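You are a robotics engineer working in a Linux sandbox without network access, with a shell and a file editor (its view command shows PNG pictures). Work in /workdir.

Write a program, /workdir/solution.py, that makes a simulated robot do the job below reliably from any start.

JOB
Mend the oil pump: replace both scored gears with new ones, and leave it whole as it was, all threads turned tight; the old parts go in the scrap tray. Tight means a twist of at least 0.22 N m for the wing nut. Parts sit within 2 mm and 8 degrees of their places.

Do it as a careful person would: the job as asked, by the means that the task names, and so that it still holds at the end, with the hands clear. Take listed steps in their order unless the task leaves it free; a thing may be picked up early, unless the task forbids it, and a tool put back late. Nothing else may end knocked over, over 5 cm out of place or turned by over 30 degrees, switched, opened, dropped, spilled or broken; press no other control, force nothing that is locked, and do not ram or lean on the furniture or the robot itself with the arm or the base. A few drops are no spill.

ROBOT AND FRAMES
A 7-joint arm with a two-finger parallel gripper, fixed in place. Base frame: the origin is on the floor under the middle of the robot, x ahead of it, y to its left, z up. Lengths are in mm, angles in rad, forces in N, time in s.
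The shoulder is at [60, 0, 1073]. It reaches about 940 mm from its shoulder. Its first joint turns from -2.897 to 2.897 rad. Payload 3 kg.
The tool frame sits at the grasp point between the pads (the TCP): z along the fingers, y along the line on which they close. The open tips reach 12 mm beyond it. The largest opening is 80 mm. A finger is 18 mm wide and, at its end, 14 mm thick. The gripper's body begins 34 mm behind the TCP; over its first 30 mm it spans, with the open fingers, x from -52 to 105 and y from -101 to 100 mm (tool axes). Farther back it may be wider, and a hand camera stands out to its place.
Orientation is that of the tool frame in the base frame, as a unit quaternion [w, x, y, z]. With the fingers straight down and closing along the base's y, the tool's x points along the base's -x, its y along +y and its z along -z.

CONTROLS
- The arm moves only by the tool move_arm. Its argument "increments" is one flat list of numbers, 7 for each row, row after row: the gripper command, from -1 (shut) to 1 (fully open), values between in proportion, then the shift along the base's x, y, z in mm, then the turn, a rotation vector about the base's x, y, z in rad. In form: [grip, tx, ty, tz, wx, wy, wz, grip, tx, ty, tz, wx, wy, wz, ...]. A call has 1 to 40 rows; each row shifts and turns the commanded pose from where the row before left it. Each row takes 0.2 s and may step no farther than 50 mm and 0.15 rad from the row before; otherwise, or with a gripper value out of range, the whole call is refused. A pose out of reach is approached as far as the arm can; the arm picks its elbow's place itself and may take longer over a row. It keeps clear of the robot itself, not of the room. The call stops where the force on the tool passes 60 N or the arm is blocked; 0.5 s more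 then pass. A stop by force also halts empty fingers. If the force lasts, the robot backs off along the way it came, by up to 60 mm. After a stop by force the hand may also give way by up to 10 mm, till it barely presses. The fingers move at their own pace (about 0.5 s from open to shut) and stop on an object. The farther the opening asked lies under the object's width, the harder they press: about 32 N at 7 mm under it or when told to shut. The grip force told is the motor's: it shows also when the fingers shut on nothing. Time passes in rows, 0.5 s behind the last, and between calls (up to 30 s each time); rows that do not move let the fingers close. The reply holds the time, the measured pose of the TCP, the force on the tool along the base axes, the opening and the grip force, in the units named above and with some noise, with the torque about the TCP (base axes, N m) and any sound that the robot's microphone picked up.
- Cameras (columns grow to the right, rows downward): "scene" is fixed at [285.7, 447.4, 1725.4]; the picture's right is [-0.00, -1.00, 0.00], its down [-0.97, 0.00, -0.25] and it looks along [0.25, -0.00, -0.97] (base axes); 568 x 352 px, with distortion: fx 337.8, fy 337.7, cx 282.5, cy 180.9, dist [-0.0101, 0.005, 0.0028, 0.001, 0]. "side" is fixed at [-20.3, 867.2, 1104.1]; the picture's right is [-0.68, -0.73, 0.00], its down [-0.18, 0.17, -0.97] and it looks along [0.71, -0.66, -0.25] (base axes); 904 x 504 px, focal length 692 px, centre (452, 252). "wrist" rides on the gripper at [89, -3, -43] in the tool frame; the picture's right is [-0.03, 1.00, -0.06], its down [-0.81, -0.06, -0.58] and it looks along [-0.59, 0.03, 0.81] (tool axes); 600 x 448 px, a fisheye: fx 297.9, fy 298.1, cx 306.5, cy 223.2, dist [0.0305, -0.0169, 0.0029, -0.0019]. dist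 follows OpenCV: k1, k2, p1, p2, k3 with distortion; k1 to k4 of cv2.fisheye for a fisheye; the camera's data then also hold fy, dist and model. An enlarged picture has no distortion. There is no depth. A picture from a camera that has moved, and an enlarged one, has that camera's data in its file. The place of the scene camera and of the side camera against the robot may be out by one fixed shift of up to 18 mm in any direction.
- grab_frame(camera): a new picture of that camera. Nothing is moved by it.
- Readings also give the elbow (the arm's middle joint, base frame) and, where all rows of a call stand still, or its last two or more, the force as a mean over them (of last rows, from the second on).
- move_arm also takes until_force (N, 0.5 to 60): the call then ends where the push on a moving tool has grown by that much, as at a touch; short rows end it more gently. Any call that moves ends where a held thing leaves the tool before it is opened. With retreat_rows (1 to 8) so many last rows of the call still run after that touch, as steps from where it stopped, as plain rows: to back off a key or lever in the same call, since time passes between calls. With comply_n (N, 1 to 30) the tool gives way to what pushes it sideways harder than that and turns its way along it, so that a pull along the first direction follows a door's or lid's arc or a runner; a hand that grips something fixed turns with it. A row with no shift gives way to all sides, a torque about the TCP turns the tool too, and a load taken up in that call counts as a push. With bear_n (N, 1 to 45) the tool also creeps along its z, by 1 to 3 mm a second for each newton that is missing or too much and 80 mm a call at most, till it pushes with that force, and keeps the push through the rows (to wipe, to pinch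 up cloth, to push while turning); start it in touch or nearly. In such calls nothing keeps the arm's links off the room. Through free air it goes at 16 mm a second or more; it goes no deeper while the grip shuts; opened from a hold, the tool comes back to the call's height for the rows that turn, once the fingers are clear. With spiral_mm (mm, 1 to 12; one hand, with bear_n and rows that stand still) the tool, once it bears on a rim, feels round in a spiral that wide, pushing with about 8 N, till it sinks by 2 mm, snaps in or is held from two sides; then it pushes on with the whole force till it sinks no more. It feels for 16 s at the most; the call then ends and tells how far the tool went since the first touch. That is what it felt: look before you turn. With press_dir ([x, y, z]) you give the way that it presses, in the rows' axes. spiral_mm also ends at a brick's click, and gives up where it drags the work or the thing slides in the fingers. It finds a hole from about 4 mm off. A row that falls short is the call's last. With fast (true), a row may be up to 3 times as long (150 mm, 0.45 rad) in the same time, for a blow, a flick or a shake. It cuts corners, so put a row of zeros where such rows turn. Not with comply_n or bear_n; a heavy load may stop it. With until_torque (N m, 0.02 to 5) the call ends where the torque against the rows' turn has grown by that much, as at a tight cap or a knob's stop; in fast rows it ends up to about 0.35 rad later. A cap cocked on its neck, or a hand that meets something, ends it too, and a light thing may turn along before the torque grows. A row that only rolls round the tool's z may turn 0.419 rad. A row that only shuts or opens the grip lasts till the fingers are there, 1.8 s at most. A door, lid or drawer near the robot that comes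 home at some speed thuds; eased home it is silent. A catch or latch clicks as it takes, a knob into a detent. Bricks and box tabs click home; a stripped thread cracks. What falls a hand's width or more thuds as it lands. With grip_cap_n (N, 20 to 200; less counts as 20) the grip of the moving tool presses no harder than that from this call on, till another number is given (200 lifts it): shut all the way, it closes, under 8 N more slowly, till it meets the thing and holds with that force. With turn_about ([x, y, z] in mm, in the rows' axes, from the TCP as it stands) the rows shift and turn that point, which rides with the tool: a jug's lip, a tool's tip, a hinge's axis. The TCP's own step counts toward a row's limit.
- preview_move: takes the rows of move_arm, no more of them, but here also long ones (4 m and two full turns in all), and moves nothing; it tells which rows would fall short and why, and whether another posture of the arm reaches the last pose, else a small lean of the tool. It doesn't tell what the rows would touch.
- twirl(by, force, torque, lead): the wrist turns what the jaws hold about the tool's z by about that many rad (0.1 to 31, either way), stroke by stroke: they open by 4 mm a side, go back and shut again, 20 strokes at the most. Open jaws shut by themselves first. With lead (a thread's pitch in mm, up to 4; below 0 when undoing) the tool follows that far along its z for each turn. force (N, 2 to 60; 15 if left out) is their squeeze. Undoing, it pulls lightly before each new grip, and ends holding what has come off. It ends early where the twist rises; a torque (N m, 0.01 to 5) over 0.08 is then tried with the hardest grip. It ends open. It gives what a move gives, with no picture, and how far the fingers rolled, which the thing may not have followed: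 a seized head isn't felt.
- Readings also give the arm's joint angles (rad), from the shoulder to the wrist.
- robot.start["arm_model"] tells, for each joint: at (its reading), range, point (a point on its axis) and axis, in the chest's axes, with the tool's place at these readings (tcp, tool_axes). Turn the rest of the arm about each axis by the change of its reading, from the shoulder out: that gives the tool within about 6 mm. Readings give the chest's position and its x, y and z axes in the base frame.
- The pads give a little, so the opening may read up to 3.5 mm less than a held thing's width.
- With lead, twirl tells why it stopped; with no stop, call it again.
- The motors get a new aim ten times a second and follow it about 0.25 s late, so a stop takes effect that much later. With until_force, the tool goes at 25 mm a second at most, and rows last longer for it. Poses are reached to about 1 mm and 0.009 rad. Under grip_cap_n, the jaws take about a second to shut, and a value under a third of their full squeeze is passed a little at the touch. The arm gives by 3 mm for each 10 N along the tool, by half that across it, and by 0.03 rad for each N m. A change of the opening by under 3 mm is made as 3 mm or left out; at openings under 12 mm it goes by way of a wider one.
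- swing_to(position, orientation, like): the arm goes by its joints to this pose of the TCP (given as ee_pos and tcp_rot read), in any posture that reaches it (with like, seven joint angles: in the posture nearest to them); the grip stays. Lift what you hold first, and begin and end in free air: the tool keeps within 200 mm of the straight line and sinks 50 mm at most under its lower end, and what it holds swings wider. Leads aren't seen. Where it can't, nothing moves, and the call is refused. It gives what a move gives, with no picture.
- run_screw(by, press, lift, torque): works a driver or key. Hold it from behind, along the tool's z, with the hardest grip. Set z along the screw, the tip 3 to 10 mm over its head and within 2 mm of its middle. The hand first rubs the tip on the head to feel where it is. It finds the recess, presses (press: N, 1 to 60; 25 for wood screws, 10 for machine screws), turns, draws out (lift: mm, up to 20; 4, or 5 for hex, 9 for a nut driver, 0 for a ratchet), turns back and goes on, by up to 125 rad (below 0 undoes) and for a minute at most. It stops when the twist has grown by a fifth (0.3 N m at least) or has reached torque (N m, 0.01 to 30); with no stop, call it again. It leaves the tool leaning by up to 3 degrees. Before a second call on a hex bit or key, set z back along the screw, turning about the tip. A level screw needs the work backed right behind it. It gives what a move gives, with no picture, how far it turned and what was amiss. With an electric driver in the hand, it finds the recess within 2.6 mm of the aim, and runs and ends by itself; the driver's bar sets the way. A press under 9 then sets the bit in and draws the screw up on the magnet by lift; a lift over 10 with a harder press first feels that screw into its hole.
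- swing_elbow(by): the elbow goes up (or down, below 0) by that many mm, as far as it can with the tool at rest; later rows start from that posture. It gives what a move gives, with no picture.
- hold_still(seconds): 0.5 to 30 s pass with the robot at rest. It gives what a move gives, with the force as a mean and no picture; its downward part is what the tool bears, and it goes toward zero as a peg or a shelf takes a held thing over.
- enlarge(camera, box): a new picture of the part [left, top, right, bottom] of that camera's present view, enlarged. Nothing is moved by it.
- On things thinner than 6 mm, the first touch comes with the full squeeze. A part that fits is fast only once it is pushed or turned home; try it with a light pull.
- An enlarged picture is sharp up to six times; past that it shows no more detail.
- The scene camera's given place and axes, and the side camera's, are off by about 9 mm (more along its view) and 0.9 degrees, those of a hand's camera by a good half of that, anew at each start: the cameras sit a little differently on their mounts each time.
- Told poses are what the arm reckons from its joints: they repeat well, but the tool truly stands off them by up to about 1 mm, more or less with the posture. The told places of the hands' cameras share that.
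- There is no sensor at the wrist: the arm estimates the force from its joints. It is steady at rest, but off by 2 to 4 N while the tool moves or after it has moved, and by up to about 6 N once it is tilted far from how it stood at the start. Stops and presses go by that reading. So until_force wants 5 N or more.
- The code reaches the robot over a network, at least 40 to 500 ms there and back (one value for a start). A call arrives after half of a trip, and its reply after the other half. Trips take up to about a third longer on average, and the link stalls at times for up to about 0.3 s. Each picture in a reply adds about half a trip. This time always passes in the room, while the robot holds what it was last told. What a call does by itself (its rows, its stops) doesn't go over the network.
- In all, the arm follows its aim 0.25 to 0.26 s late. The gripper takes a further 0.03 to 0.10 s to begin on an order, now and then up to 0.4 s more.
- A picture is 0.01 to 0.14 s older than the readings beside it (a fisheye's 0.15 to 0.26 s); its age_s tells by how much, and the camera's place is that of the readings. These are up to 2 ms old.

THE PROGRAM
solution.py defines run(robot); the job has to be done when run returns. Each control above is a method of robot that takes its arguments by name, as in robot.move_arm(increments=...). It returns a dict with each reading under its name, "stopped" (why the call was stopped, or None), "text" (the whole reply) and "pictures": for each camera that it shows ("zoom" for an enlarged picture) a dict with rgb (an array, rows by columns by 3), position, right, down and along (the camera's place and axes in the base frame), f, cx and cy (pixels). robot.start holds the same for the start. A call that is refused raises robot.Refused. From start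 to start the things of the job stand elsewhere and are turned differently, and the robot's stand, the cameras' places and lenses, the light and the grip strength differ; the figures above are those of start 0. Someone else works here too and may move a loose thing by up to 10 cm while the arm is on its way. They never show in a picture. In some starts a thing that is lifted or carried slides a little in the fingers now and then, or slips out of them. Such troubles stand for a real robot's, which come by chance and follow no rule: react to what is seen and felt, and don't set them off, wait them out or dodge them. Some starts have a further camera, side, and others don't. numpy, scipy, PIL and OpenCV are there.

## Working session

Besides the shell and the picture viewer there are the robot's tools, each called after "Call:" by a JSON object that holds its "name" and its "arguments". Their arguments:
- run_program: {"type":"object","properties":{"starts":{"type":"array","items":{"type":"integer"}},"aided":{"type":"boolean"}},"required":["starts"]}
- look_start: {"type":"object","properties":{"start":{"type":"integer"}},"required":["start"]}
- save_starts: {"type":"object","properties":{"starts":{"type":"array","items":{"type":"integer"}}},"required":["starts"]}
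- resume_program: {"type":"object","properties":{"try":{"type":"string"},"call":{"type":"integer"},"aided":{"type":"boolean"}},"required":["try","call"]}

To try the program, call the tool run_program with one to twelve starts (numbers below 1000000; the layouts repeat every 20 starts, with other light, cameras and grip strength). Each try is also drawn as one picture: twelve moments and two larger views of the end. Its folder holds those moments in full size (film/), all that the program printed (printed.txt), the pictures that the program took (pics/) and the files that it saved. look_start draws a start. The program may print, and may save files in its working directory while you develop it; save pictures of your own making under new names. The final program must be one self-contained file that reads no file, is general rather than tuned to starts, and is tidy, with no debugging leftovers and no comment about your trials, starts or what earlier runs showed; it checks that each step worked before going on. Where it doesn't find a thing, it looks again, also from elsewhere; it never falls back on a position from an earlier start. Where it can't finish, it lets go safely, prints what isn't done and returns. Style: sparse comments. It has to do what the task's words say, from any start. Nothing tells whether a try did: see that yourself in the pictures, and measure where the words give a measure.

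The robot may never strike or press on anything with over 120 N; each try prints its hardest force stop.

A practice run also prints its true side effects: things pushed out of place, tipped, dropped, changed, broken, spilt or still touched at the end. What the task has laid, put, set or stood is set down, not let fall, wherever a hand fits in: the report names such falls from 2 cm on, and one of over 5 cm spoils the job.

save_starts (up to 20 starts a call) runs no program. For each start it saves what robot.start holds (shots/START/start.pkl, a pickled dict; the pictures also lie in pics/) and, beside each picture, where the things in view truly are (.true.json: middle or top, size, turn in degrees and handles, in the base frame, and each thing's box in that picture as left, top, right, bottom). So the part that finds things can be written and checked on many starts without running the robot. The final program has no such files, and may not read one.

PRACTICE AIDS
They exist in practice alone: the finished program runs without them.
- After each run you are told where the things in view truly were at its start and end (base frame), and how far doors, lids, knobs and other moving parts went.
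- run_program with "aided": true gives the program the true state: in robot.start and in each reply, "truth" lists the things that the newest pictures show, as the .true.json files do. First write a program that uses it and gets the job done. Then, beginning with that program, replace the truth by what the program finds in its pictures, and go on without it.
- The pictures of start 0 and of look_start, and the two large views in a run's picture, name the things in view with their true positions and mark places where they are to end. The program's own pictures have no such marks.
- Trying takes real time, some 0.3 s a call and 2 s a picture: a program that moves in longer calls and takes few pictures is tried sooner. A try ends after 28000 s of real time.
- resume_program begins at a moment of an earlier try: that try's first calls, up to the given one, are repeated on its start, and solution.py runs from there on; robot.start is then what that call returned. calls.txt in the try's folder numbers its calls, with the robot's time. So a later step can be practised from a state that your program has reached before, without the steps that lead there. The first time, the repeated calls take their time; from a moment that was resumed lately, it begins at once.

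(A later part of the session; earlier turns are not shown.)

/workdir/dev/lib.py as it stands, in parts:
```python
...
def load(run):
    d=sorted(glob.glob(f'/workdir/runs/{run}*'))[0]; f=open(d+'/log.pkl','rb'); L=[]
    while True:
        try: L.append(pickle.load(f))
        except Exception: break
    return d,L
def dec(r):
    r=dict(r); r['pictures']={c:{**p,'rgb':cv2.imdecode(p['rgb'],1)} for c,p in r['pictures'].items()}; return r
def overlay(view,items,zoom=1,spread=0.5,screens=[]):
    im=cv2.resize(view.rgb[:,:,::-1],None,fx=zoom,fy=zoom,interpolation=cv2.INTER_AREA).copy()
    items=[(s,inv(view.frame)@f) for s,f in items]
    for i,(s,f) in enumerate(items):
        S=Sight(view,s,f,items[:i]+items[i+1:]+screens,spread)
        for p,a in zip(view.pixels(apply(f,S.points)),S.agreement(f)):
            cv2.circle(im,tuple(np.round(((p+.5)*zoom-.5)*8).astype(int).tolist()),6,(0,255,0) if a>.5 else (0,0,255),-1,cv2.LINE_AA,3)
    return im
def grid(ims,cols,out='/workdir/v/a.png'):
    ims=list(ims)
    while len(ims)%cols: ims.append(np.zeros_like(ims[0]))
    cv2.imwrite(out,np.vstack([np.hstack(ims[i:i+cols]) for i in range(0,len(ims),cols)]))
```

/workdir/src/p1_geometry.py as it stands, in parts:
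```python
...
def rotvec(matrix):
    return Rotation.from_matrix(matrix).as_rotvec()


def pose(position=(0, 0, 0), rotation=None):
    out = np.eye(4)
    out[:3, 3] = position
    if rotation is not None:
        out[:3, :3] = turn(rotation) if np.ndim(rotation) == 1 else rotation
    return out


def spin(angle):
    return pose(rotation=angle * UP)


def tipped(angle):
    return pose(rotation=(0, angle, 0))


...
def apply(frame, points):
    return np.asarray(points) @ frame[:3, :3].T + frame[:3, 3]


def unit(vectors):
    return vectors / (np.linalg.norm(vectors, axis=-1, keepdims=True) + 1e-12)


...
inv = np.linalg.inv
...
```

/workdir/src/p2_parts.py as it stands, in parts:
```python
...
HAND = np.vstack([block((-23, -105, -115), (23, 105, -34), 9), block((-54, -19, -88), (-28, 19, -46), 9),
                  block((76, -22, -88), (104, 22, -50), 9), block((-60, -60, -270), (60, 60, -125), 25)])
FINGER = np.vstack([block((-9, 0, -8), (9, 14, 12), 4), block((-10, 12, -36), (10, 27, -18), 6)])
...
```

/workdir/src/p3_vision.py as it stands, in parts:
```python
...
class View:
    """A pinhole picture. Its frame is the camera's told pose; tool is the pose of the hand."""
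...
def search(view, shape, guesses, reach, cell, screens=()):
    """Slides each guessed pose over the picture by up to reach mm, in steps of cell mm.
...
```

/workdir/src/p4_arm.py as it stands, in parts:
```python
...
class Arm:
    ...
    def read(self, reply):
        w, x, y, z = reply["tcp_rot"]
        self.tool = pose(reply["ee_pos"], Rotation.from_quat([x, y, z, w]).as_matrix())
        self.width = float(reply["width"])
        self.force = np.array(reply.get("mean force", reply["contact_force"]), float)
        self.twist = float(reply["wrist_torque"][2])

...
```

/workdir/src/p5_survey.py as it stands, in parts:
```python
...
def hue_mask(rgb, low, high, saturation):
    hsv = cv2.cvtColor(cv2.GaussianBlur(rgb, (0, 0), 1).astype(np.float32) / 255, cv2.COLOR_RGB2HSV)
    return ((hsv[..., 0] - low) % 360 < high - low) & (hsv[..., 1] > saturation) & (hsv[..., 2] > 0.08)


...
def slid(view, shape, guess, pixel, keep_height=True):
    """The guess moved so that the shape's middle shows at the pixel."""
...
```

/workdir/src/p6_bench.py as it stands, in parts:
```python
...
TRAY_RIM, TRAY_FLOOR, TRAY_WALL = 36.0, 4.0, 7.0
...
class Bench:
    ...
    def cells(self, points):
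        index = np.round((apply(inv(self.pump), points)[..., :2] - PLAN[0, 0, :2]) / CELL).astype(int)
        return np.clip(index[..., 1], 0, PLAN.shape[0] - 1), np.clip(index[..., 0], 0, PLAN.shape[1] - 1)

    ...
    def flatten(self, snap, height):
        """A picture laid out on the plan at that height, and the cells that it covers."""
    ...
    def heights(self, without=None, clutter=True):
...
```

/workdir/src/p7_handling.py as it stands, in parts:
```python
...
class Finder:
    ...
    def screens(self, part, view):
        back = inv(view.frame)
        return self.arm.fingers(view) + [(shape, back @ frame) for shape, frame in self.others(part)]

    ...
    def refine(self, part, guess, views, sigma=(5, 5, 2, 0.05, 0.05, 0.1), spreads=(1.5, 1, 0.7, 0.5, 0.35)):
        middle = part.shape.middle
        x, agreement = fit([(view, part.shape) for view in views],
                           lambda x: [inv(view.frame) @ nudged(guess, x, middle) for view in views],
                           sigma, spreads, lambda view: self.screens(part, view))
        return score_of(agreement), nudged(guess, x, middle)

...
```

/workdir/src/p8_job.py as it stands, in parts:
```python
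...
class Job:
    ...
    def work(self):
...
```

```bash
cd /workdir; git init -q 2>/dev/null; printf 'runs/\nshots/\nv/\nstart0/\n__pycache__/\n' > .gitignore; git add -A >/dev/null 2>&1; git commit -qm "first full job" 2>&1 | tail -1; cat > dev/s.sh <<'E'
#!/bin/bash
# s.sh run [pattern] : the dbg lines of a run, shortened
grep -aE "${2:-^   #|^wall}" /workdir/runs/$1/log.txt | sed -E 's/([0-9]\.[0-9]{2})[0-9]+/\1/g; s/ +/ /g; s/\[ /[/g; s/ \]/]/g' | cut -c1-${3:-170}
E
chmod +x dev/s.sh; dev/s.sh 014_start9 | grep -v -E 'undo|tighten [0-9]' | tr '\n' '|' | sed 's/| # STEP/\nSTEP/g; s/ # //g'
```

```text
bash: line 107: git: command not found
height error 0.21|RESULT [513.86 351.84 731.84] -48.62 0.97|tray [717.41 183.46 731.84] (183.81, 132.37) -44.53|tray [723.06 176.68 731.84] (167.22, 134.63) -44.80|spot new gear 0.7 [568.04 492.57 761.76] 0.2|confirm new gear 0.71 [-69.38 133.4 1.16] 0.1 71.2|spot new gear 0.7 [411.32 649.54 761.56] 0.3|confirm new gear 0.74 [-291.49 119.7 0.69] 0.1 79.9
STEP take off wing nut 1 40|spot wing nut 0.81 [459.12 366.73 809.89] 0.7|confirm wing nut 0.8 [-47.36 -31.46 68.34] 1.0 0.4|laying wing nut 0.0 0.0 -0.16 0.59|in hand wing nut 0.78 [-0.14 -0.01 0.17] [0.05 0.19 1.91]|spot wing nut 0.78 [347.34 405.35 742.81] 0.5|confirm wing nut 0.79 [-150.04 -89.63 1.15] 0.5 93.9
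STEP take off wing nut 2 184|spot wing nut 0.76 [521.31 296.19 811.5] 0.5|confirm wing nut 0.81 [47.09 -31.36 70.67] 0.1 -75.1|laying wing nut 0.0 0.0 0.43 0.62|in hand wing nut 0.79 [0.17 0.18 0.54] [-0.02 0. 1.21]|spot wing nut 0.82 [545.46 179.64 743.13] 0.3|confirm wing nut 0.82 [150.17 -89.87 1.08] 0.1 94.2
STEP take off wing nut 3 288|spot wing nut 0.8 [547.67 381.08 809.83] 0.4|confirm wing nut 0.77 [0.3 44.54 67.61] 0.2 0.1|laying wing nut 0.0 0.0 0.36 0.52|in hand wing nut 0.79 [0.17 -0.28 0.02] [-0.06 0.31 0.65]|spot wing nut 0.82 [470.6 182.98 742.84] 0.2|confirm wing nut 0.82 [98.13 -144.04 1.22] 0.1 95.0
STEP take off the cover 429|spot cover 0.78 [518.9 356.25 804.7] 0.3|confirm cover 0.73 [0.05 0.09 60.86] 0.2 0.0|grasp cover 0.0 0.0 1.63 0.67|laying cover 0.0 0.0 0.42 0.63|in hand cover 0.69 [-0.28 0. -0.63] [-0.25 -0.2 -0.06]|spot cover 0.78 [286.22 487.91 743.32] 0.3|confirm cover 0.76 [-256.64 -86.11 0.07] 0.3 -41.4
STEP put scored gear 1 in the scrap tray 459|spot scored gear 0.71 [502.58 365.01 788.5] 0.3|confirm scored gear 0.64 [-17. 0.28 27.55] 0.3 0.0|grasp scored gear 0.0 0.0 0.97 0.67|tray [731.76 185.23 731.84] (168.87, 133.08) -44.00|laying scored gear 0.0 0.0 0.37 0.81|in hand scored gear 0.73 [-0.03 0.24 -0.83] [-0.26 -0.09 0.21]|spot scored gear 0.75 [700.65 198.55 766.42] 0.1|confirm scored gear 0.75 [238.57 38.99 5.23] 0.1 -56.4
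STEP put scored gear 2 in the scrap tray 491|spot scored gear 0.66 [525.47 339.25 788.32] 0.2|confirm scored gear 0.65 [17.47 0.34 27.42] 0.2 18.5|grasp scored gear 0.0 0.0 0.41 0.68|tray [737.61 191.73 731.84] (168.05, 148.19) -44.62|laying scored gear 0.0 0.0 0.30 0.86|in hand scored gear 0.74 [0.16 -0.08 -0.04] [-0.08 -0.3 -0.05]|spot scored gear 0.77 [745.07 153.33 766.67] 0.2|confirm scored gear 0.77 [301.82 42.4 5.18] 0.1 -11.4
STEP fit new gear 1 522|spot new gear 0.73 [567.71 491.65 761.87] 0.3|confirm new gear 0.7 [-69.75 132.97 0.54] 0.3 70.9|grasp new gear 0.0 0.0 0.24 0.86|in hand new gear 0.79 [0.21 -0.19 -0.12] [0.11 -0.17 -0.23]|insert new gear 0.93|spot new gear 0.62 [502.73 364.87 788.44] 0.2|confirm new gear 0.69 [-17.06 0.07 27.08] 0.1 71.9
STEP fit new gear 2 556|spot new gear 0.71 [411.06 649.57 761.98] 0.4|confirm new gear 0.73 [-291.49 119.65 0.57] 0.0 80.0|grasp new gear 0.0 0.0 0.41 0.91|in hand new gear 0.76 [0.68 0.01 -0.39] [-0.01 0.01 -0.02]|insert new gear 0.70|spot new gear 0.62 [525.32 338.84 788.92] 0.3|confirm new gear 0.64 [17.5 -0.2 27.75] 0.3 90.3
STEP put the cover back 588|spot cover 0.75 [287.29 487.05 742.71] 0.2|confirm cover 0.7 [-256.34 -86.19 0.23] 0.1 -41.4|grasp cover 0.0 0.0 0.42 0.63|in hand cover 0.69 [-0.15 0.13 -0.36] [-0.03 0.11 0.04]|insert cover -0.23|spot cover 0.76 [519.1 356.18 804.15] 0.4|confirm cover 0.71 [0.43 0.16 60.6] 0.2 0.2
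STEP fit and tighten wing nut 1 622|spot wing nut 0.8 [347.39 405.33 742.9] 0.3|confirm wing nut 0.81 [-150.13 -89.51 1.24] 0.2 94.3|grasp wing nut 0.0 0.0 -0.15 0.59|in hand wing nut 0.77 [-0.06 -0.12 0.48] [-0.06 0.29 0.57]|insert wing nut 2.57|in hand wing nut 0.75 [-0.08 -0.28 0.32] [-0.08 0.28 -0.13]|insert wing nut 2.36|spot wing nut 0.75 [459. 366.65 818.01] 0.7|confirm wing nut 0.82 [-47.11 -31.33 77.01] 0.3 -179.8|spot wing nut 0.78 [459.11 366.67 809.98] 0.2|confirm wing nut 0.8 [-47.21 -31.15 68.13] 0.2 97.9
STEP fit and tighten wing nut 2 782|spot wing nut 0.78 [545.54 179.55 742.76] 0.6|confirm wing nut 0.83 [150.13 -90.07 1.08] 0.1 94.3|grasp wing nut 0.0 0.0 0.44 0.61|in hand wing nut 0.77 [0.06 0. -0.07] [-0.02 0.15 0.71]|insert wing nut 8.22|in hand wing nut 0.77 [0.16 0.01 0.22] [0.05 0.11 -0.6]|insert wing nut 2.50|in hand wing nut 0.78 [0.05 -0. 0.17] [0.03 0.25 -0.31]|insert wing nut 2.43|spot wing nut 0.76 [521.53 295.73 818.08] 0.2|confirm wing nut 0.8 [47.23 -31.47 76.6] 0.2 -177.7|tighten -0.01 False -0.14|tighten -0.30 True -0.05|spot wing nut 0.77 [521.57 295.82 809.38] 0.2|confirm wing nut 0.78 [47.21 -31.15 67.69] 0.3 109.0
STEP fit and tighten wing nut 3 948|spot wing nut 0.77 [470.63 183.15 742.62] 0.5|confirm wing nut 0.8 [98.11 -144.26 0.97] 0.4 94.7|grasp wing nut 0.0 0.0 0.38 0.52|in hand wing nut 0.8 [-0.25 -0.25 -0.7] [-0.06 -0.15 0.56]|insert wing nut 2.95|in hand wing nut 0.78 [0.17 0.11 0.23] [-0.12 0.27 0.01]|insert wing nut 2.62|in hand wing nut 0.79 [0.03 -0.05 -0.02] [-0.09 0.11 0.01]|insert wing nut 2.74|in hand wing nut 0.8 [-0.16 -0.12 0.27] [0.08 0.16 -0.99]|insert wing nut 2.67|in hand wing nut 0.78 [0. 0.17 -0.] [-0.19 0.08 0.98]|insert wing nut 2.48|spot wing nut 0.8 [547.13 381.19 818.01] 0.3|confirm wing nut 0.82 [0.09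 44.23 76.54] 0.1 -178.9|tighten -0.05 False 0.04|tighten -0.39 True -0.1|spot wing nut 0.78 [547.08 380.98 809.86] 0.3|confirm wing nut 0.79 [0.04 44.18 68.61] 0.2 110.5|wall 1169 cpu 26|
```

View /workdir/runs/014_start9/film.png

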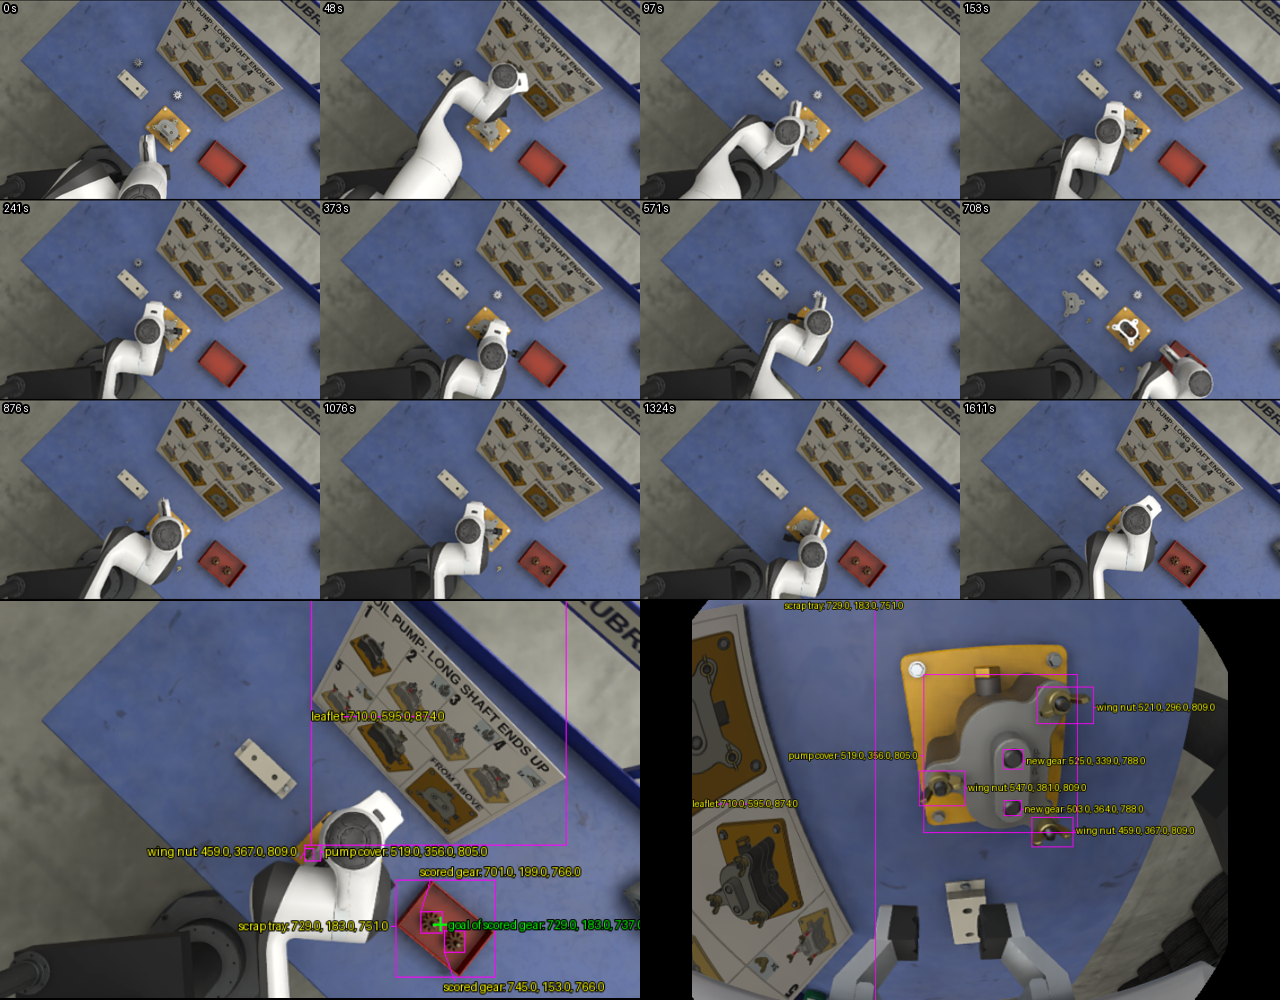

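```bash
cd /workdir && mkdir -p bak && cp -r src bak/src014 && dev/s.sh 014_start9 'undo [0-9]|tighten [-0-9]|STEP.*nut' | tr '\n' '|' | sed 's/| # STEP/\nSTEP/g; s/ # //g; s/undo //g; s/tighten \([-0-9]\)/\1/g; s/False//g'; echo;  dev/s.sh 014_start0 'undo [0-9]|tighten [-0-9]|STEP.*nut' | tr '\n' '|' | sed 's/| # STEP/\nSTEP/g; s/ # //g; s/undo //g'; echo; cat > dev/c.sh <<'E'
#!/bin/bash
# c.sh run from to : calls
awk -v a=$2 -v b=$3 '/^[0-9]/{n=$1} n>=a && n<=b' /workdir/runs/$1/log.txt | grep -v '~fit' | sed -E 's/<work.* p\[/ p[/; s/ move / /; s/([0-9]\.[0-9]{2})[0-9]+/\1/g; s/(<[a-z_]+)(<[a-z_]+)[a-z_<]* p\[/\1\2 p[/' | cut -c1-${4:-190}
E
chmod +x dev/c.sh; dev/c.sh 014_start9 130 176 150; dev/c.sh 014_start9 762 779
```

```text
STEP take off wing nut 1 40|0.51|1.13|1.76|2.38|3.01|3.63|4.26|4.88|5.51|6.13|6.76|7.38|8.01|8.63|9.26|9.88
STEP take off wing nut 2 184|3.06|3.69|4.31|4.94|5.56|6.19|6.81|7.44|8.06|8.69|9.31
STEP take off wing nut 3 288|0.38|1.01|1.63|2.26|2.88|3.51|4.14|4.76|5.38|6.01|6.63|7.26|7.88|8.51|9.13
STEP fit and tighten wing nut 1 622|8.55  0.04|7.93  0.09|7.30  -0.13|6.67  -0.08|6.05  -0.1|5.42  -0.08|4.80  0.08|4.18  0.0|3.55  0.1|2.92  -0.09|2.30  -0.03|1.68  0.05|1.05  0.09|0.43  0.02|0.06 True -0.28
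STEP fit and tighten wing nut 2 782|8.11  -0.05|7.48  0.02|6.86  0.04|6.23  -0.02|5.61  -0.02|4.98  0.03|4.36  -0.02|3.73  -0.06|3.11  0.08|2.48  0.04|1.86  -0.05|1.23  -0.15|0.61  0.02|-0.01  -0.14|-0.30 True -0.05
STEP fit and tighten wing nut 3 948|8.06  0.01|7.44  -0.05|6.81  0.13|6.19  0.04|5.56  -0.02|4.94  0.07|4.31  -0.14|3.69  0.08|3.06  0.09|2.44  0.04|1.81  -0.04|1.19  -0.04|0.56  0.05|-0.05  0.04|-0.39 True -0.1|
STEP take off wing nut 1 41|0.43|1.06|1.68|2.31|2.93|3.56|4.18|4.81|5.43|6.06
STEP take off wing nut 2 132|0.78|1.40|2.03|2.65|3.28|3.90|4.53|5.15|5.78|6.40
STEP take off wing nut 3 222|1.85|2.47|3.10|3.72|4.35|4.97|5.60|6.22|
130 t196 move<close_on<take p[458.4,366.3,821.0] F[-1.4,-2.6,2.4] Tz0.21 w25.5 q7 1.19 {'until_force': 12} 
131 t197 move<settle<close_on p[458.6,366.2,821.2] F[-1.7,-2.5,2.4] Tz0.22 w25.5 q7 1.19  
132 t198 settle<close_on<take p[459.9,366.7,821.4] F[-1.1,-2.5,1.8] Tz0.13 w25.5 q7 1.17  
133 t198 settle<close_on<take p[458.8,366.9,822.4] F[-1.7,-2.1,1.8] Tz0.08 w25.5 q7 1.18  
134 t200 grip<close_on<take p[458.8,366.6,822.3] F[-2.1,-3.4,2.0] Tz0.1 w13.5 q7 1.18  
135 t202 stroke<undo<take_off_nut p[459.0,366.5,822.9] F[0.4,-2.0,-0.3] Tz-0.03 w13.5 q7 -1.61  
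   # undo 7.38
136 t204 move<shift<comes_off p[459.2,366.5,823.0] F[2.7,1.0,-13.4] Tz-0.01 w13.5 q7 -1.60  
137 t204 move<shift<comes_off p[459.2,366.5,822.9] F[0.0,-2.4,-0.3] Tz-0.02 w13.5 q7 -1.60  
138 t206 let_go<undo<take_off_nut p[459.0,366.9,844.3] F[1.6,-1.5,0.6] Tz0.01 w25.5 q7 -1.64  
139 t208 move<settle<close_on p[459.4,366.6,845.3] F[1.0,-0.3,1.0] Tz-0.24 w25.5 q7 1.16  
140 t210 move<close_on<take p[459.5,366.8,823.1] F[1.0,-0.1,1.2] Tz-0.13 w25.5 q7 1.19 {'until_force': 12} 
141 t210 move<settle<close_on p[459.3,366.7,822.6] F[1.1,-0.1,1.0] Tz-0.13 w25.5 q7 1.19  
142 t212 grip<close_on<take p[459.3,366.5,822.7] F[0.8,-1.1,1.2] Tz-0.12 w13.5 q7 1.19  
143 t214 stroke<undo<take_off_nut p[458.8,366.4,823.2] F[0.2,-1.3,0.6] Tz0.18 w13.5 q7 -1.59  
   # undo 8.01
144 t216 move<shift<comes_off p[458.8,366.4,823.3] F[2.1,2.6,-12.2] Tz0.16 w13.5 q7 -1.59  
145 t217 move<shift<comes_off p[458.8,366.4,823.3] F[-0.1,-0.2,0.7] Tz0.16 w13.5 q7 -1.59  
146 t219 let_go<undo<take_off_nut p[459.1,367.1,845.3] F[0.5,0.7,0.9] Tz-0.1 w25.5 q7 -1.62  
147 t222 move<settle<close_on p[459.6,366.6,845.7] F[-0.3,-0.6,1.8] Tz0.11 w25.5 q7 1.17  
148 t223 move<close_on<take p[459.6,366.9,823.8] F[0.2,-2.1,-0.3] Tz0.06 w25.5 q7 1.19 {'until_force': 12} 
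149 t224 move<settle<close_on p[459.5,366.9,824.0] F[0.2,-2.1,-0.5] Tz0.06 w25.5 q7 1.19  
150 t225 grip<close_on<take p[459.4,366.4,824.0] F[-0.6,-4.4,-0.3] Tz0.07 w13.5 q7 1.19  
151 t228 stroke<undo<take_off_nut p[458.6,366.6,824.7] F[-3.2,-2.9,0.1] Tz-0.02 w13.5 q7 -1.58  
   # undo 8.63
152 t229 move<shift<comes_off p[458.6,366.6,824.7] F[-1.1,0.7,-12.8] Tz-0.02 w13.5 q7 -1.58  
153 t230 move<shift<comes_off p[458.6,366.6,824.7] F[-3.9,-2.7,0.1] Tz-0.02 w13.5 q7 -1.58  
154 t232 let_go<undo<take_off_nut p[459.0,366.5,846.3] F[-0.1,-1.5,1.6] Tz-0.08 w25.5 q7 -1.61  
155 t234 move<settle<close_on p[459.6,366.7,847.4] F[-0.4,-0.4,1.1] Tz-0.09 w25.5 q7 1.17  
156 t235 settle<close_on<take p[459.4,366.9,845.0] F[-0.1,-0.2,0.6] Tz-0.12 w25.5 q7 1.16  
157 t237 move<close_on<take p[459.1,366.6,823.1] F[0.2,-0.4,0.1] Tz0.17 w25.5 q7 1.19 {'until_force': 12} 
158 t238 move<settle<close_on p[459.2,366.5,823.2] F[0.0,-0.4,0.1] Tz0.16 w25.5 q7 1.19  
159 t239 grip<close_on<take p[459.3,366.5,823.1] F[0.3,-0.4,0.1] Tz0.17 w13.5 q7 1.20  
160 t241 stroke<undo<take_off_nut p[458.6,366.5,823.5] F[-0.9,-0.8,0.4] Tz0.05 w13.5 q7 -1.58  
   # undo 9.26
161 t242 move<shift<comes_off p[458.5,366.5,823.6] F[1.6,2.1,-13.0] Tz0.05 w13.5 q7 -1.58  
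162 t243 move<shift<comes_off p[458.6,366.5,823.6] F[-0.9,-1.1,0.2] Tz0.05 w13.5 q7 -1.58  
163 t245 let_go<undo<take_off_nut p[458.3,366.7,845.9] F[0.0,0.0,1.9] Tz-0.06 w25.5 q7 -1.60  
164 t247 move<settle<close_on p[459.3,366.8,845.9] F[-0.1,-2.2,1.3] Tz0.01 w25.5 q7 1.20  
165 t249 move<close_on<take p[459.2,367.3,823.9] F[0.3,-2.2,1.7] Tz-0.01 w25.5 q7 1.22 {'until_force': 12} 
166 t249 move<settle<close_on p[459.1,367.2,823.9] F[0.2,-2.2,1.6] Tz-0.01 w25.5 q7 1.22  
167 t251 grip<close_on<take p[459.0,366.6,823.7] F[0.8,-2.1,1.2] Tz-0.03 w13.5 q7 1.22  
168 t253 stroke<undo<take_off_nut p[459.2,366.7,824.9] F[0.5,-2.4,2.0] Tz-0.18 w13.5 q7 -1.58  
   # undo 9.88
169 t254 move<shift<comes_off p[459.0,366.9,829.6] F[0.6,-2.3,2.1] Tz-0.15 w13.5 q7 -1.57  
170 t256 move<shift<lift p[459.2,366.3,845.9] F[1.9,-2.6,2.0] Tz-0.04 w13.5 q7 -1.59 {'until_force': 45} 
171 t256 prev reaches<choose<laying<park<take_off_nut<work  ['every row is in reach']
   # laying wing nut 0.0 0.0 -0.16 0.59
172 t261 travel<set_down<park p[347.0,405.2,760.9] F[2.7,-0.8,0.9] Tz-0.05 w13.5 q7 0.69  
173 t261 enla enlarged<look<check_in_hand<set_down<park<take_off_nut<work {'camera': 'wrist'} 
   # in hand wing nut 0.78 [-0.14 -0.01  0.17] [0.05 0.19 1.91]
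174 t262 move<set_down<park p[347.3,404.9,762.0] F[2.1,-1.1,1.1] Tz-0.06 w13.5 q7 0.68  
175 t264 move<touch_down<set_down p[347.3,405.1,749.5] F[-0.2,-1.7,1.9] Tz0.08 w13.5 q7 0.70 {'until_force': 10} 
176 t266 move<touch_down<set_down p[347.2,405.1,748.3] F[0.2,-1.8,2.5] Tz0.05 w13.5 q7 0.70 {'until_force': 7} ['stopped in row 5: the force on the to
762 t1092 move<settle<close_on p[459.6,366.9,815.5] F[0.4,-1.2,0.4] Tz0.06 w24.7 q7 -1.41  
763 t1094 grip<close_on<take p[459.4,366.4,815.5] F[-0.4,-3.3,0.7] Tz0.04 w13.5 q7 -1.41  
764 t1098 stroke<tighten<fit_nut p[458.8,365.9,815.0] F[0.5,-2.1,0.4] Tz-0.28 w13.5 q7 0.34 {'until_torque': 0.4} ['stopped in row 20: the torque grew by the amount asked; the commanded pose
   # tighten 0.06 True -0.28
765 t1099 stroke<tighten<fit_nut p[458.8,366.0,815.1] F[2.0,-2.7,-1.1] Tz0.33 w13.5 q7 0.38  
766 t1100 stroke<tighten<fit_nut p[458.8,366.0,815.1] F[1.2,-1.6,-1.6] Tz0.33 w13.5 q7 0.44  
767 t1101 stroke<tighten<fit_nut p[458.7,366.0,815.1] F[0.9,-2.1,-1.3] Tz0.41 w13.8 q7 0.50  
768 t1102 stroke<tighten<fit_nut p[458.8,366.2,815.1] F[2.5,-1.1,0.8] Tz0.48 w13.8 q7 0.57  
769 t1102 stroke<tighten<fit_nut p[458.6,366.1,815.2] F[1.4,-1.7,0.9] Tz0.49 w14.0 q7 0.63  
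770 t1103 stroke<tighten<fit_nut p[458.5,366.1,815.2] F[1.1,-2.1,2.4] Tz0.3 w14.3 q7 0.70  
771 t1104 stroke<tighten<fit_nut p[458.6,366.2,815.2] F[1.3,0.6,1.9] Tz0.4 w14.3 q7 0.77  
772 t1105 stroke<tighten<fit_nut p[458.6,366.2,815.2] F[2.1,-1.5,2.1] Tz0.32 w14.3 q7 0.83  
773 t1106 stroke<tighten<fit_nut p[458.5,366.2,815.2] F[2.8,-2.0,2.0] Tz0.15 w14.3 q7 0.89  
774 t1106 stroke<tighten<fit_nut p[458.6,366.2,815.2] F[2.1,-0.8,2.2] Tz0.4 w14.3 q7 0.95  
775 t1107 stroke<tighten<fit_nut p[458.7,366.2,815.2] F[2.1,-0.1,1.9] Tz0.64 w14.3 q7 1.01  
776 t1109 let_go<tighten<fit_nut p[458.6,366.3,836.7] F[-0.1,-0.8,-0.6] Tz-0.01 w25.5 q7 1.0  
777 t1109 prev reaches<choose<inspect<is_at<locate<fit_nut<work  ['every row is in reach']
778 t1111 travel<inspect<is_at p[471.3,372.3,904.5] F[0.7,-0.7,1.0] Tz-0.09 w25.5 q7 1.02  
779 t1111 enla enlarged<look<inspect<is_at<locate<fit_nut<work {'camera': 'wrist'} 
   # spot wing nut 0.78 [459.11 366.67 809.98] 0.2
```

```bash
cd /workdir
dev/c.sh 014_start0 420 481 140 | grep -v 'prev\|enla'; cat > dev/p.py <<'E'
# p.py run cols size n1 n2 ... : montage of the pictures of these calls (a-b for a range)
exec(open('/workdir/dev/lib.py').read())
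d,L=load(sys.argv[1]); cols,size=int(sys.argv[2]),int(sys.argv[3]); ims=[]
for a in sys.argv[4:]:
    a=[int(v) for v in a.split('-')]
    for n in range(a[0],min(a[-1]+1,len(L))):
        for p in dec(L[n][2])['pictures'].values():
            im=p['rgb'][:,:,::-1]; k=size/max(im.shape); im=cv2.resize(im,None,fx=k,fy=k,interpolation=cv2.INTER_AREA)
            im=cv2.copyMakeBorder(im,0,size-im.shape[0],0,size-im.shape[1],0); cv2.putText(im,str(n),(4,16),0,.55,(0,255,255),1); ims.append(im)
grid(ims,cols)
E
python3 dev/p.py 014_start0 5 300 420-481
```

```text
420 t608 grab picture<snap<scan<scrap_gear<work {'camera': 'wrist'} 
   # tray [792.65 159.44 739.65] (158.44, 193.25) 25.15
   # tray [800.45 145.89 739.65] (151.73, 179.24) 24.74
   # laying scored gear 0.0 0.0 0.33 0.91
422 t611 travel<set_down<scrap_gear p[795.1,96.9,836.5] F[-0.2,0.3,-1.1] Tz0.09 w11.8 q7 -0.27  
   # in hand scored gear 0.74 [ 0.21 -0.06 -0.48] [-0.06 -0.3  -0.89]
424 t612 move<set_down<scrap_gear p[795.4,97.1,835.7] F[-0.5,0.4,-1.5] Tz0.05 w11.8 q7 -0.26  
425 t616 move<touch_down<set_down p[795.7,97.3,795.0] F[0.0,0.7,1.1] Tz0.08 w11.8 q7 -0.26 {'until_force': 10} 
426 t618 move<touch_down<set_down p[796.1,97.3,795.0] F[0.1,1.2,1.6] Tz0.1 w11.8 q7 -0.26 {'until_force': 7} ['stopped in row 6: the force o
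427 t619 grip<release<set_down p[795.0,97.3,794.9] F[0.2,0.8,1.7] Tz0.18 w21.8 q7 -0.25  
428 t620 move<release<set_down p[795.0,97.3,826.3] F[-0.7,0.5,0.2] Tz-0.21 w21.8 q7 -0.26  
430 t622 travel<inspect<is_at p[798.6,110.8,884.2] F[0.3,0.6,1.1] Tz0.2 w21.8 q7 -0.04  
   # spot scored gear 0.79 [795.33  96.84 775.73] 0.2
433 t626 travel<inspect<confirm p[781.5,100.4,882.9] F[0.6,-0.1,0.9] Tz0.1 w21.8 q7 -1.34  
   # confirm scored gear 0.78 [303.33 -24.29   4.78] 0.1 4.2
   # STEP fit new gear 1 434
436 t630 travel<inspect<is_at p[546.1,461.5,868.7] F[0.9,-0.5,1.1] Tz0.04 w21.8 q7 -1.22  
   # spot new gear 0.72 [560.67 466.73 761.71] 90.4
439 t635 travel<inspect<confirm p[565.2,479.4,868.6] F[0.9,0.8,0.8] Tz0.02 w21.8 q7 0.67  
   # confirm new gear 0.75 [-161.44   39.71   21.48] 89.9 91.6
   # grasp new gear 3.66 26.0 -1.59 0.93
442 t639 travel<grasp<fit_gear p[590.9,447.9,789.2] F[1.6,1.6,-0.3] Tz-0.06 w21.8 q7 1.39  
443 t640 grip<grasp<fit_gear p[590.9,447.9,789.3] F[1.6,1.4,-0.3] Tz-0.05 w21.8 q7 1.39  
445 t641 move<settle<close_on p[586.3,447.7,780.1] F[1.1,1.0,2.0] Tz0.14 w21.8 q7 1.38  
446 t642 settle<close_on<grasp p[585.2,449.7,780.8] F[0.4,0.6,0.5] Tz-0.01 w21.8 q7 1.40  
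447 t644 move<close_on<grasp p[576.2,450.5,762.1] F[3.6,0.7,2.9] Tz0.09 w21.8 q7 1.40 {'until_force': 12} 
448 t644 move<settle<close_on p[576.2,450.4,762.1] F[4.0,0.5,3.1] Tz0.09 w21.8 q7 1.4  
449 t645 settle<close_on<grasp p[576.0,450.8,762.1] F[3.8,-0.6,4.0] Tz0.09 w21.7 q7 1.39  
450 t646 settle<close_on<grasp p[576.0,450.9,762.0] F[5.0,-1.5,5.0] Tz0.05 w21.7 q7 1.39  
451 t647 settle<close_on<grasp p[574.7,451.4,762.3] F[4.4,-1.8,4.8] Tz-0.01 w21.7 q7 1.4  
452 t648 settle<close_on<grasp p[575.1,451.4,762.3] F[1.9,-1.7,6.5] Tz-0.09 w21.3 q7 1.39  
453 t649 grip<close_on<grasp p[574.7,451.9,761.9] F[1.7,0.6,6.9] Tz-0.06 w11.4 q7 1.39  
454 t650 move<shift<lift p[573.5,451.2,768.8] F[0.1,0.2,-2.2] Tz-0.28 w11.4 q7 1.39 {'until_force': 45} 
   # laying new gear 41.0 32.0 0.30 0.51
456 t657 travel<set_down<park p[454.1,307.0,795.2] F[1.2,-0.6,-0.6] Tz0.1 w11.4 q7 -0.85  
   # in hand new gear 0.71 [-0.94 -0.35  0.09] [0.18 0.34 0.1 ]
458 t658 move<set_down<park p[453.3,307.0,795.9] F[1.2,-0.2,0.0] Tz0.06 w11.4 q7 -0.84  
459 t659 move<touch_down<set_down p[453.2,306.8,783.1] F[1.7,-0.8,1.5] Tz0.24 w11.4 q7 -0.86 {'until_force': 10} 
460 t661 move<touch_down<set_down p[453.4,306.8,782.7] F[1.8,-0.7,3.4] Tz0.17 w11.4 q7 -0.86 {'until_force': 7} ['stopped in row 5: the forc
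461 t662 grip<release<set_down p[453.4,306.8,782.7] F[1.5,-0.6,3.7] Tz0.17 w21.4 q7 -0.86  
462 t664 move<release<set_down p[449.4,289.3,809.5] F[1.4,0.4,2.2] Tz-0.05 w21.4 q7 -0.84  
464 t666 travel<inspect<is_at p[439.1,311.1,875.0] F[0.2,0.1,1.2] Tz0.06 w21.4 q7 0.02  
   # spot new gear 0.75 [443.51 297.71 767.08] 40.7
467 t670 travel<inspect<confirm p[428.8,294.4,874.6] F[-0.9,0.1,1.2] Tz-0.09 w21.4 q7 -1.36  
   # confirm new gear 0.75 [ -77.52 -178.57    3.06] 41.0 155.4
   # grasp new gear 0.0 41.0 0.43 0.79
470 t675 travel<grasp<fit_gear p[467.5,320.6,804.6] F[0.7,0.7,0.5] Tz0.0 w21.4 q7 -0.27  
471 t676 grip<grasp<fit_gear p[467.6,320.6,804.7] F[0.7,0.6,0.4] Tz-0.02 w21.4 q7 -0.27  
473 t677 move<settle<close_on p[463.5,316.2,797.1] F[0.5,1.8,-0.2] Tz-0.03 w21.4 q7 -0.26  
474 t678 settle<close_on<grasp p[462.9,317.2,797.1] F[0.6,1.7,0.0] Tz-0.12 w21.4 q7 -0.27  
475 t680 move<close_on<grasp p[452.6,307.3,780.3] F[0.4,1.7,-0.3] Tz0.09 w21.4 q7 -0.26 {'until_force': 12} 
476 t680 move<settle<close_on p[452.6,307.2,780.3] F[0.4,1.4,-0.3] Tz0.07 w21.4 q7 -0.26  
477 t682 grip<close_on<grasp p[452.6,307.3,780.2] F[0.4,1.4,-0.1] Tz0.08 w11.9 q7 -0.26  
478 t683 move<shift<lift p[452.6,307.0,789.7] F[1.1,2.2,-1.5] Tz-0.28 w11.6 q7 -0.27 {'until_force': 45} 
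480 t687 travel<insert<fit_gear p[603.5,355.5,866.0] F[0.5,-0.2,-0.1] Tz-0.02 w11.6 q7 -0.32  
wall 497 cpu 18
```

View /workdir/v/a.png

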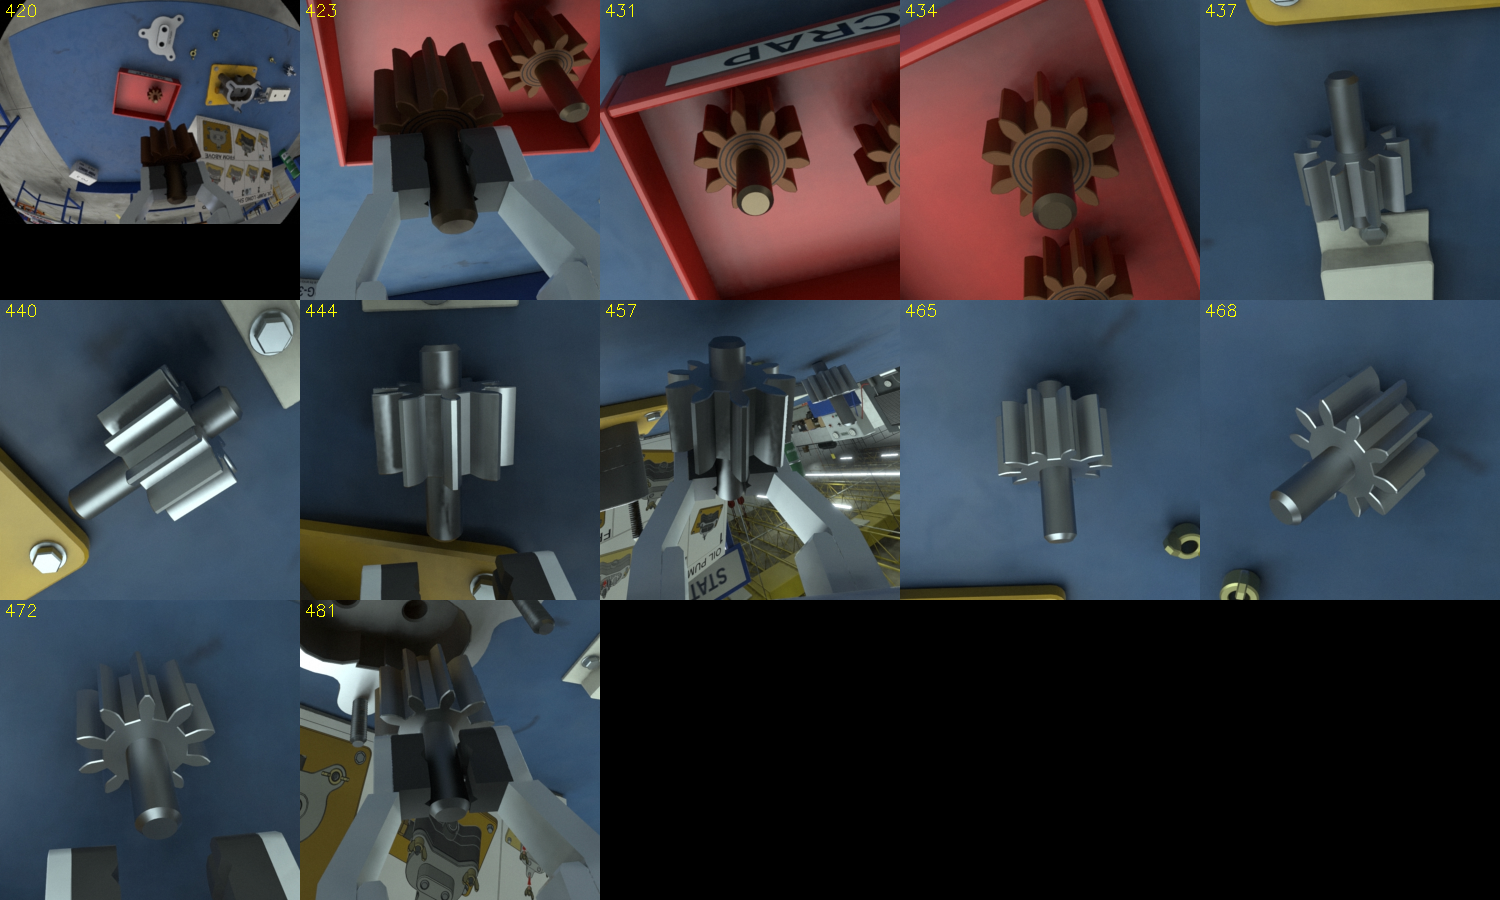

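```bash
cd /workdir && cat >> dev/lib.py <<'E'
def restore(path, robot=None):
    import gzip
    class U(pickle.Unpickler):
        def persistent_load(s, p): return robot if p[0] == 'rec' else None if p[0] == 'none' else globals()[p[1]]
    return U(gzip.open(path)).load()
def job_at(d,n):
    return restore([f for f in sorted(glob.glob(d+'/job*.gz')) if int(f[-11:-7])<=n][-1])
def view_at(job,L,n):
    arm=job.arm; m=n
    while 'ee_pos' not in L[m][2]: m-=1
    arm.read(L[m][2]); p=dec(L[n][2])['pictures']
    if 'zoom' not in p: return (p['wrist']['rgb'],arm.tool) if p else None
    v=View(p['zoom'],arm.tool,arm.width); v.told=v.frame; v.frame=arm.tool@arm.mount_error@inv(arm.tool)@v.told; return v
E
cat > /tmp/a.py <<'E'
exec(open('/workdir/dev/lib.py').read())
d,L=load('014_start0'); job=job_at(d,450); view_at(job,L,450); b=job.bench; T=job.arm.tool
H=b.heights(job.new[0]); f=FINGER+(0,10.9,0); P=np.vstack([HAND,f,f*(1,-1,1)]); W=apply(T,P)
c=W[:,2]-b.level-H[b.cells(W)]
for i in np.argsort(c)[:4]: print(P[i],apply(inv(b.pump),W[i]),c[i])
from scipy.spatial import cKDTree
dd,ii=cKDTree(b.housing.bulk).query(apply(inv(b.pump),W))
for i in np.argsort(dd)[:8]: print(P[i],apply(inv(b.pump),W[i]),dd[i])
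print((inv(b.pump)@T))
print([n for n,(k,kw,r) in enumerate(L) if k=='grab_frame'])
E
python3 /tmp/a.py; grep -a 'grab.*scrap' runs/014_start9/log.txt | cut -c1-20
```

```text
[-9.  24.9 12. ] [-103.94   61.44    1.22] 1.217594104047862
[-9.  21.4 12. ] [-103.85   58.11    2.27] 2.2722743376224344
[-5.4 24.9 12. ] [-107.35   61.71    2.35] 2.350126809986591
[-9.  17.9 12. ] [-103.76   54.77    3.33] 3.3269545711970068
[-54. -19. -46.] [-41.54  33.3   52.5 ] 9.197903480327145
[-54.  -19.  -54.4] [-38.83  35.76  60.06] 9.80866474163594
[-54.  -19.  -62.8] [-36.13  38.23  67.62] 11.259087222844636
[-23.  -87.5 -34. ] [-72.96 -33.23  72.09] 13.611839055943175
[-23.   -78.75 -34.  ] [-73.19 -24.89  69.45] 13.771734615594946
[-23.   -96.25 -50.2 ] [-67.52 -36.82  89.31] 14.479376678324359
[-23.  -87.5 -50.2] [-67.75 -28.48  86.67] 14.561904602397206
[-45.33 -19.   -46.  ] [-49.74  33.94  55.22] 14.734238067586897
[[  -0.95   -0.03   -0.32 -107.95]
 [   0.07    0.95   -0.29   41.89]
 [   0.31   -0.3    -0.9    22.35]
 [   0.      0.      0.      1.  ]]
[1, 25, 27, 29, 352, 354, 356, 358, 360, 362, 364, 396, 398, 400, 402, 404, 406, 408, 410, 412, 414, 416, 418, 420]
477 t697 grab pictur
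508 t736 grab pictur
```

```bash
cd /workdir && cat > /tmp/a.py <<'E'
exec(open('/workdir/dev/lib.py').read())
ims=[]
for run,n in (('014_start0',352),('014_start0',396),('014_start9',508)):
    d,L=load(run); job=job_at(d,n); s=view_at(job,L,n); b=job.bench
    rgb,cov=b.flatten(s,TRAY_RIM); red=hue_mask(rgb,-35,20,.35)&cov
    a=np.vstack([(rgb*cov[...,None])[120:270,370:600,::-1],cv2.cvtColor(red.astype(np.uint8)*255,8)[120:270,370:600]])
    ims.append(np.hstack([cv2.resize(s[0][:,:,::-1],(400,300)),a]))
grid(ims,3)
E
python3 /tmp/a.py
```

```text
(no output)
```

View /workdir/v/a.png

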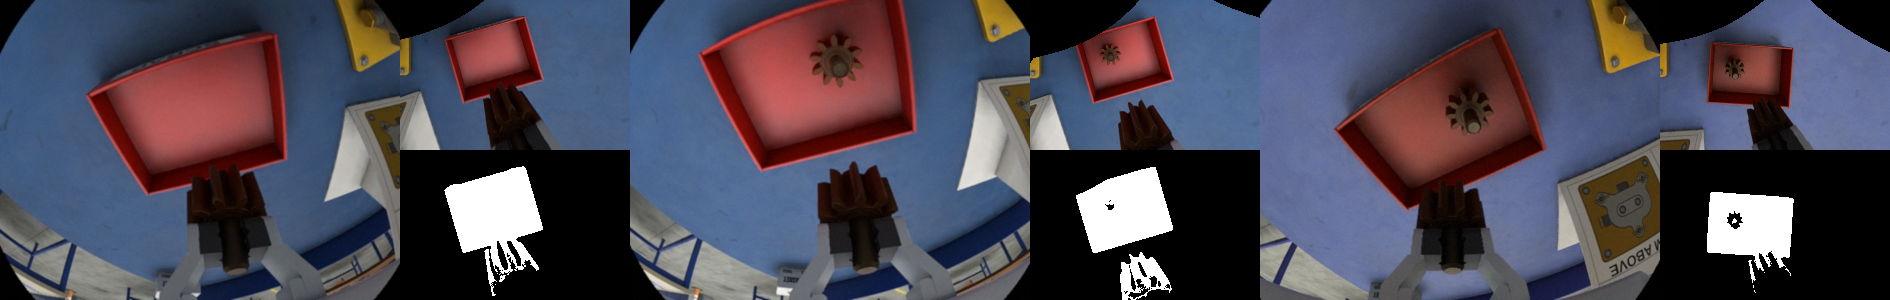

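```bash
cd /workdir && cat > /tmp/a.py <<'E'
exec(open('/workdir/dev/lib.py').read())
import re
ims=[]
for run in ('014_start0','014_start9'):
    d,L=load(run); txt=open(d+'/log.txt').read()
    for m in re.finditer(r'^(\d+) t\d+ enla enlarged<look<check_in_hand<(\S+)',txt,re.M):
        n=int(m[1]); job=job_at(d,n); v=view_at(job,L,n); w=job.arm.width; T=job.arm.tool
        if n==457 or (run[-1]=='9' and n>800): continue
        part=job.cover if w>20 else job.nuts[0] if w>12.8 else job.new[0]
        job.bench.parts=[part]; F=job.finder
        best=None
        gs=[g for g in part.kind.grasps if g.cost==0][:2]
        s0,g0,ih=max(((*F.refine(part,T@inv(g.frame),[v],(1,1,2,.02,.02,.05)),inv(g.frame)) for g in gs),key=lambda a:a[0])
        t=time.time()
        sight=unit(apply(ih,part.shape.middle)-job.arm.mount[:3,3])
        guesses=[T@pose(sight*dd)@tipped(p)@ih@spin(a) for dd in (0,-5,5,10) for p in np.arange(-5,6)*.12 for a in ((0,-.2,.2) if w<20 else (0,))]
        fd=search(v,part.shape,guesses,15,part.kind.cell,F.screens(part,v))
        s1,g1=max((F.refine(part,slid(v,part.shape,g,px,False),[v],(5,5,5,.1,.1,.1),(2,1.5,1,.7,.5,.35)) for _,g,px in fd[:6]),key=lambda a:a[0])
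        f=lambda g: (apply(inv(T)@g,(0,0,0))-ih[:3,3],np.degrees(rotvec((inv(T)@g@inv(ih))[:3,:3])).round(1))
        print(n,part.name,'%.2f'%s0,*f(g0),'| %.2f'%s1,*f(g1),'%.1fs'%(time.time()-t))
        if n==481: ims.append(overlay(v,[(part.shape,g1)]))
grid(ims,1)
E
python3 /tmp/a.py
```

```text
121 wing nut 0.76 [ 0.45 -0.07 -0.14] [ 0.1 -0.1  0.1] | 0.76 [ 0.67 -0.12 -0.26] [ 0.2 -0.1  0.1] 0.3s
211 wing nut 0.78 [ 0.22 -0.02 -0.16] [ 0.2 -0.1 -0.3] | 0.78 [ 0.23 -0.06 -0.17] [ 0.4 -0.2 -0.4] 0.3s
290 wing nut 0.77 [ 0.53 -0.06  0.1 ] [ 0.3 -0.  -0. ] | 0.77 [ 1.07 -0.23 -0.2 ] [ 0.7  0.1 -0.2] 0.3s
322 cover 0.64 [-0.17  0.18  3.49] [-0.1 -0.  -0.2] | 0.65 [-0.19  0.18  3.54] [-0.1  0.  -0.3] 0.3s
367 new gear 0.72 [ 0.21  0.08 -0.98] [-0.1 -0.1 -0.1] | 0.72 [ 0.17  0.1  -1.06] [-0.2 -0.4 -0.1] 0.6s
423 new gear 0.73 [ 0.03 -0.04 -0.49] [-0.  -0.4 -0.9] | 0.72 [-0.01 -0.09 -0.7 ] [-0.1 -0.9 -0.7] 0.6s
481 new gear 0.25 [ 0.02 -0.2  -0.23] [-0.1  0.1 -1.6] | 0.76 [-8.13  0.03  4.7 ] [ 0.2 -2.5 -5.3] 0.6s
173 wing nut 0.78 [-0.11 -0.02  0.17] [0.  0.2 1.9] | 0.79 [-0.36 -0.01  0.35] [0.1 0.2 2.1] 0.3s
277 wing nut 0.79 [0.17 0.18 0.54] [-0.   0.   1.2] | 0.79 [0.05 0.19 0.62] [-0.  -0.   1.3] 0.3s
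418 wing nut 0.78 [ 0.22 -0.27  0.02] [-0.1  0.3  0.6] | 0.79 [ 0.43 -0.25 -0.08] [-0.5  0.6  0.5] 0.3s
448 cover 0.69 [-0.32  0.06 -0.65] [-0.2 -0.2 -0.1] | 0.69 [-0.45  0.06 -0.59] [-0.3 -0.3 -0. ] 0.3s
480 new gear 0.71 [-0.07  0.37 -0.84] [-0.2 -0.1  0.2] | 0.71 [-0.06  0.38 -0.88] [-0.3 -0.2  0.2] 0.5s
511 new gear 0.73 [-0.01 -0.04 -0.01] [-0.1 -0.3 -0. ] | 0.74 [ 0.01 -0.04 -0.2 ] [-0.1 -0.7 -0. ] 0.5s
543 new gear 0.78 [ 0.12 -0.24 -0.11] [ 0.1 -0.2 -0.2] | 0.79 [ 0.12 -0.25 -0.16] [ 0.1 -0.3 -0.2] 0.5s
576 new gear 0.74 [ 0.68  0.01 -0.39] [-0.  0. -0.] | 0.74 [ 0.74  0.02 -0.53] [-0.  -0.2 -0. ] 0.5s
609 cover 0.68 [-0.13  0.14 -0.36] [-0.   0.1  0. ] | 0.69 [-0.17  0.14 -0.34] [-0.   0.1  0.1] 0.3s
641 wing nut 0.77 [-0.   -0.11  0.48] [-0.1  0.3  0.6] | 0.77 [-0.01 -0.1   0.52] [-0.2  0.5  0.6] 0.3s
650 wing nut 0.76 [-0.11 -0.28  0.82] [ 0.2  0.4 -0.7] | 0.76 [-0.66 -0.34  1.23] [-0.2  0.6  0.6] 0.3s
```

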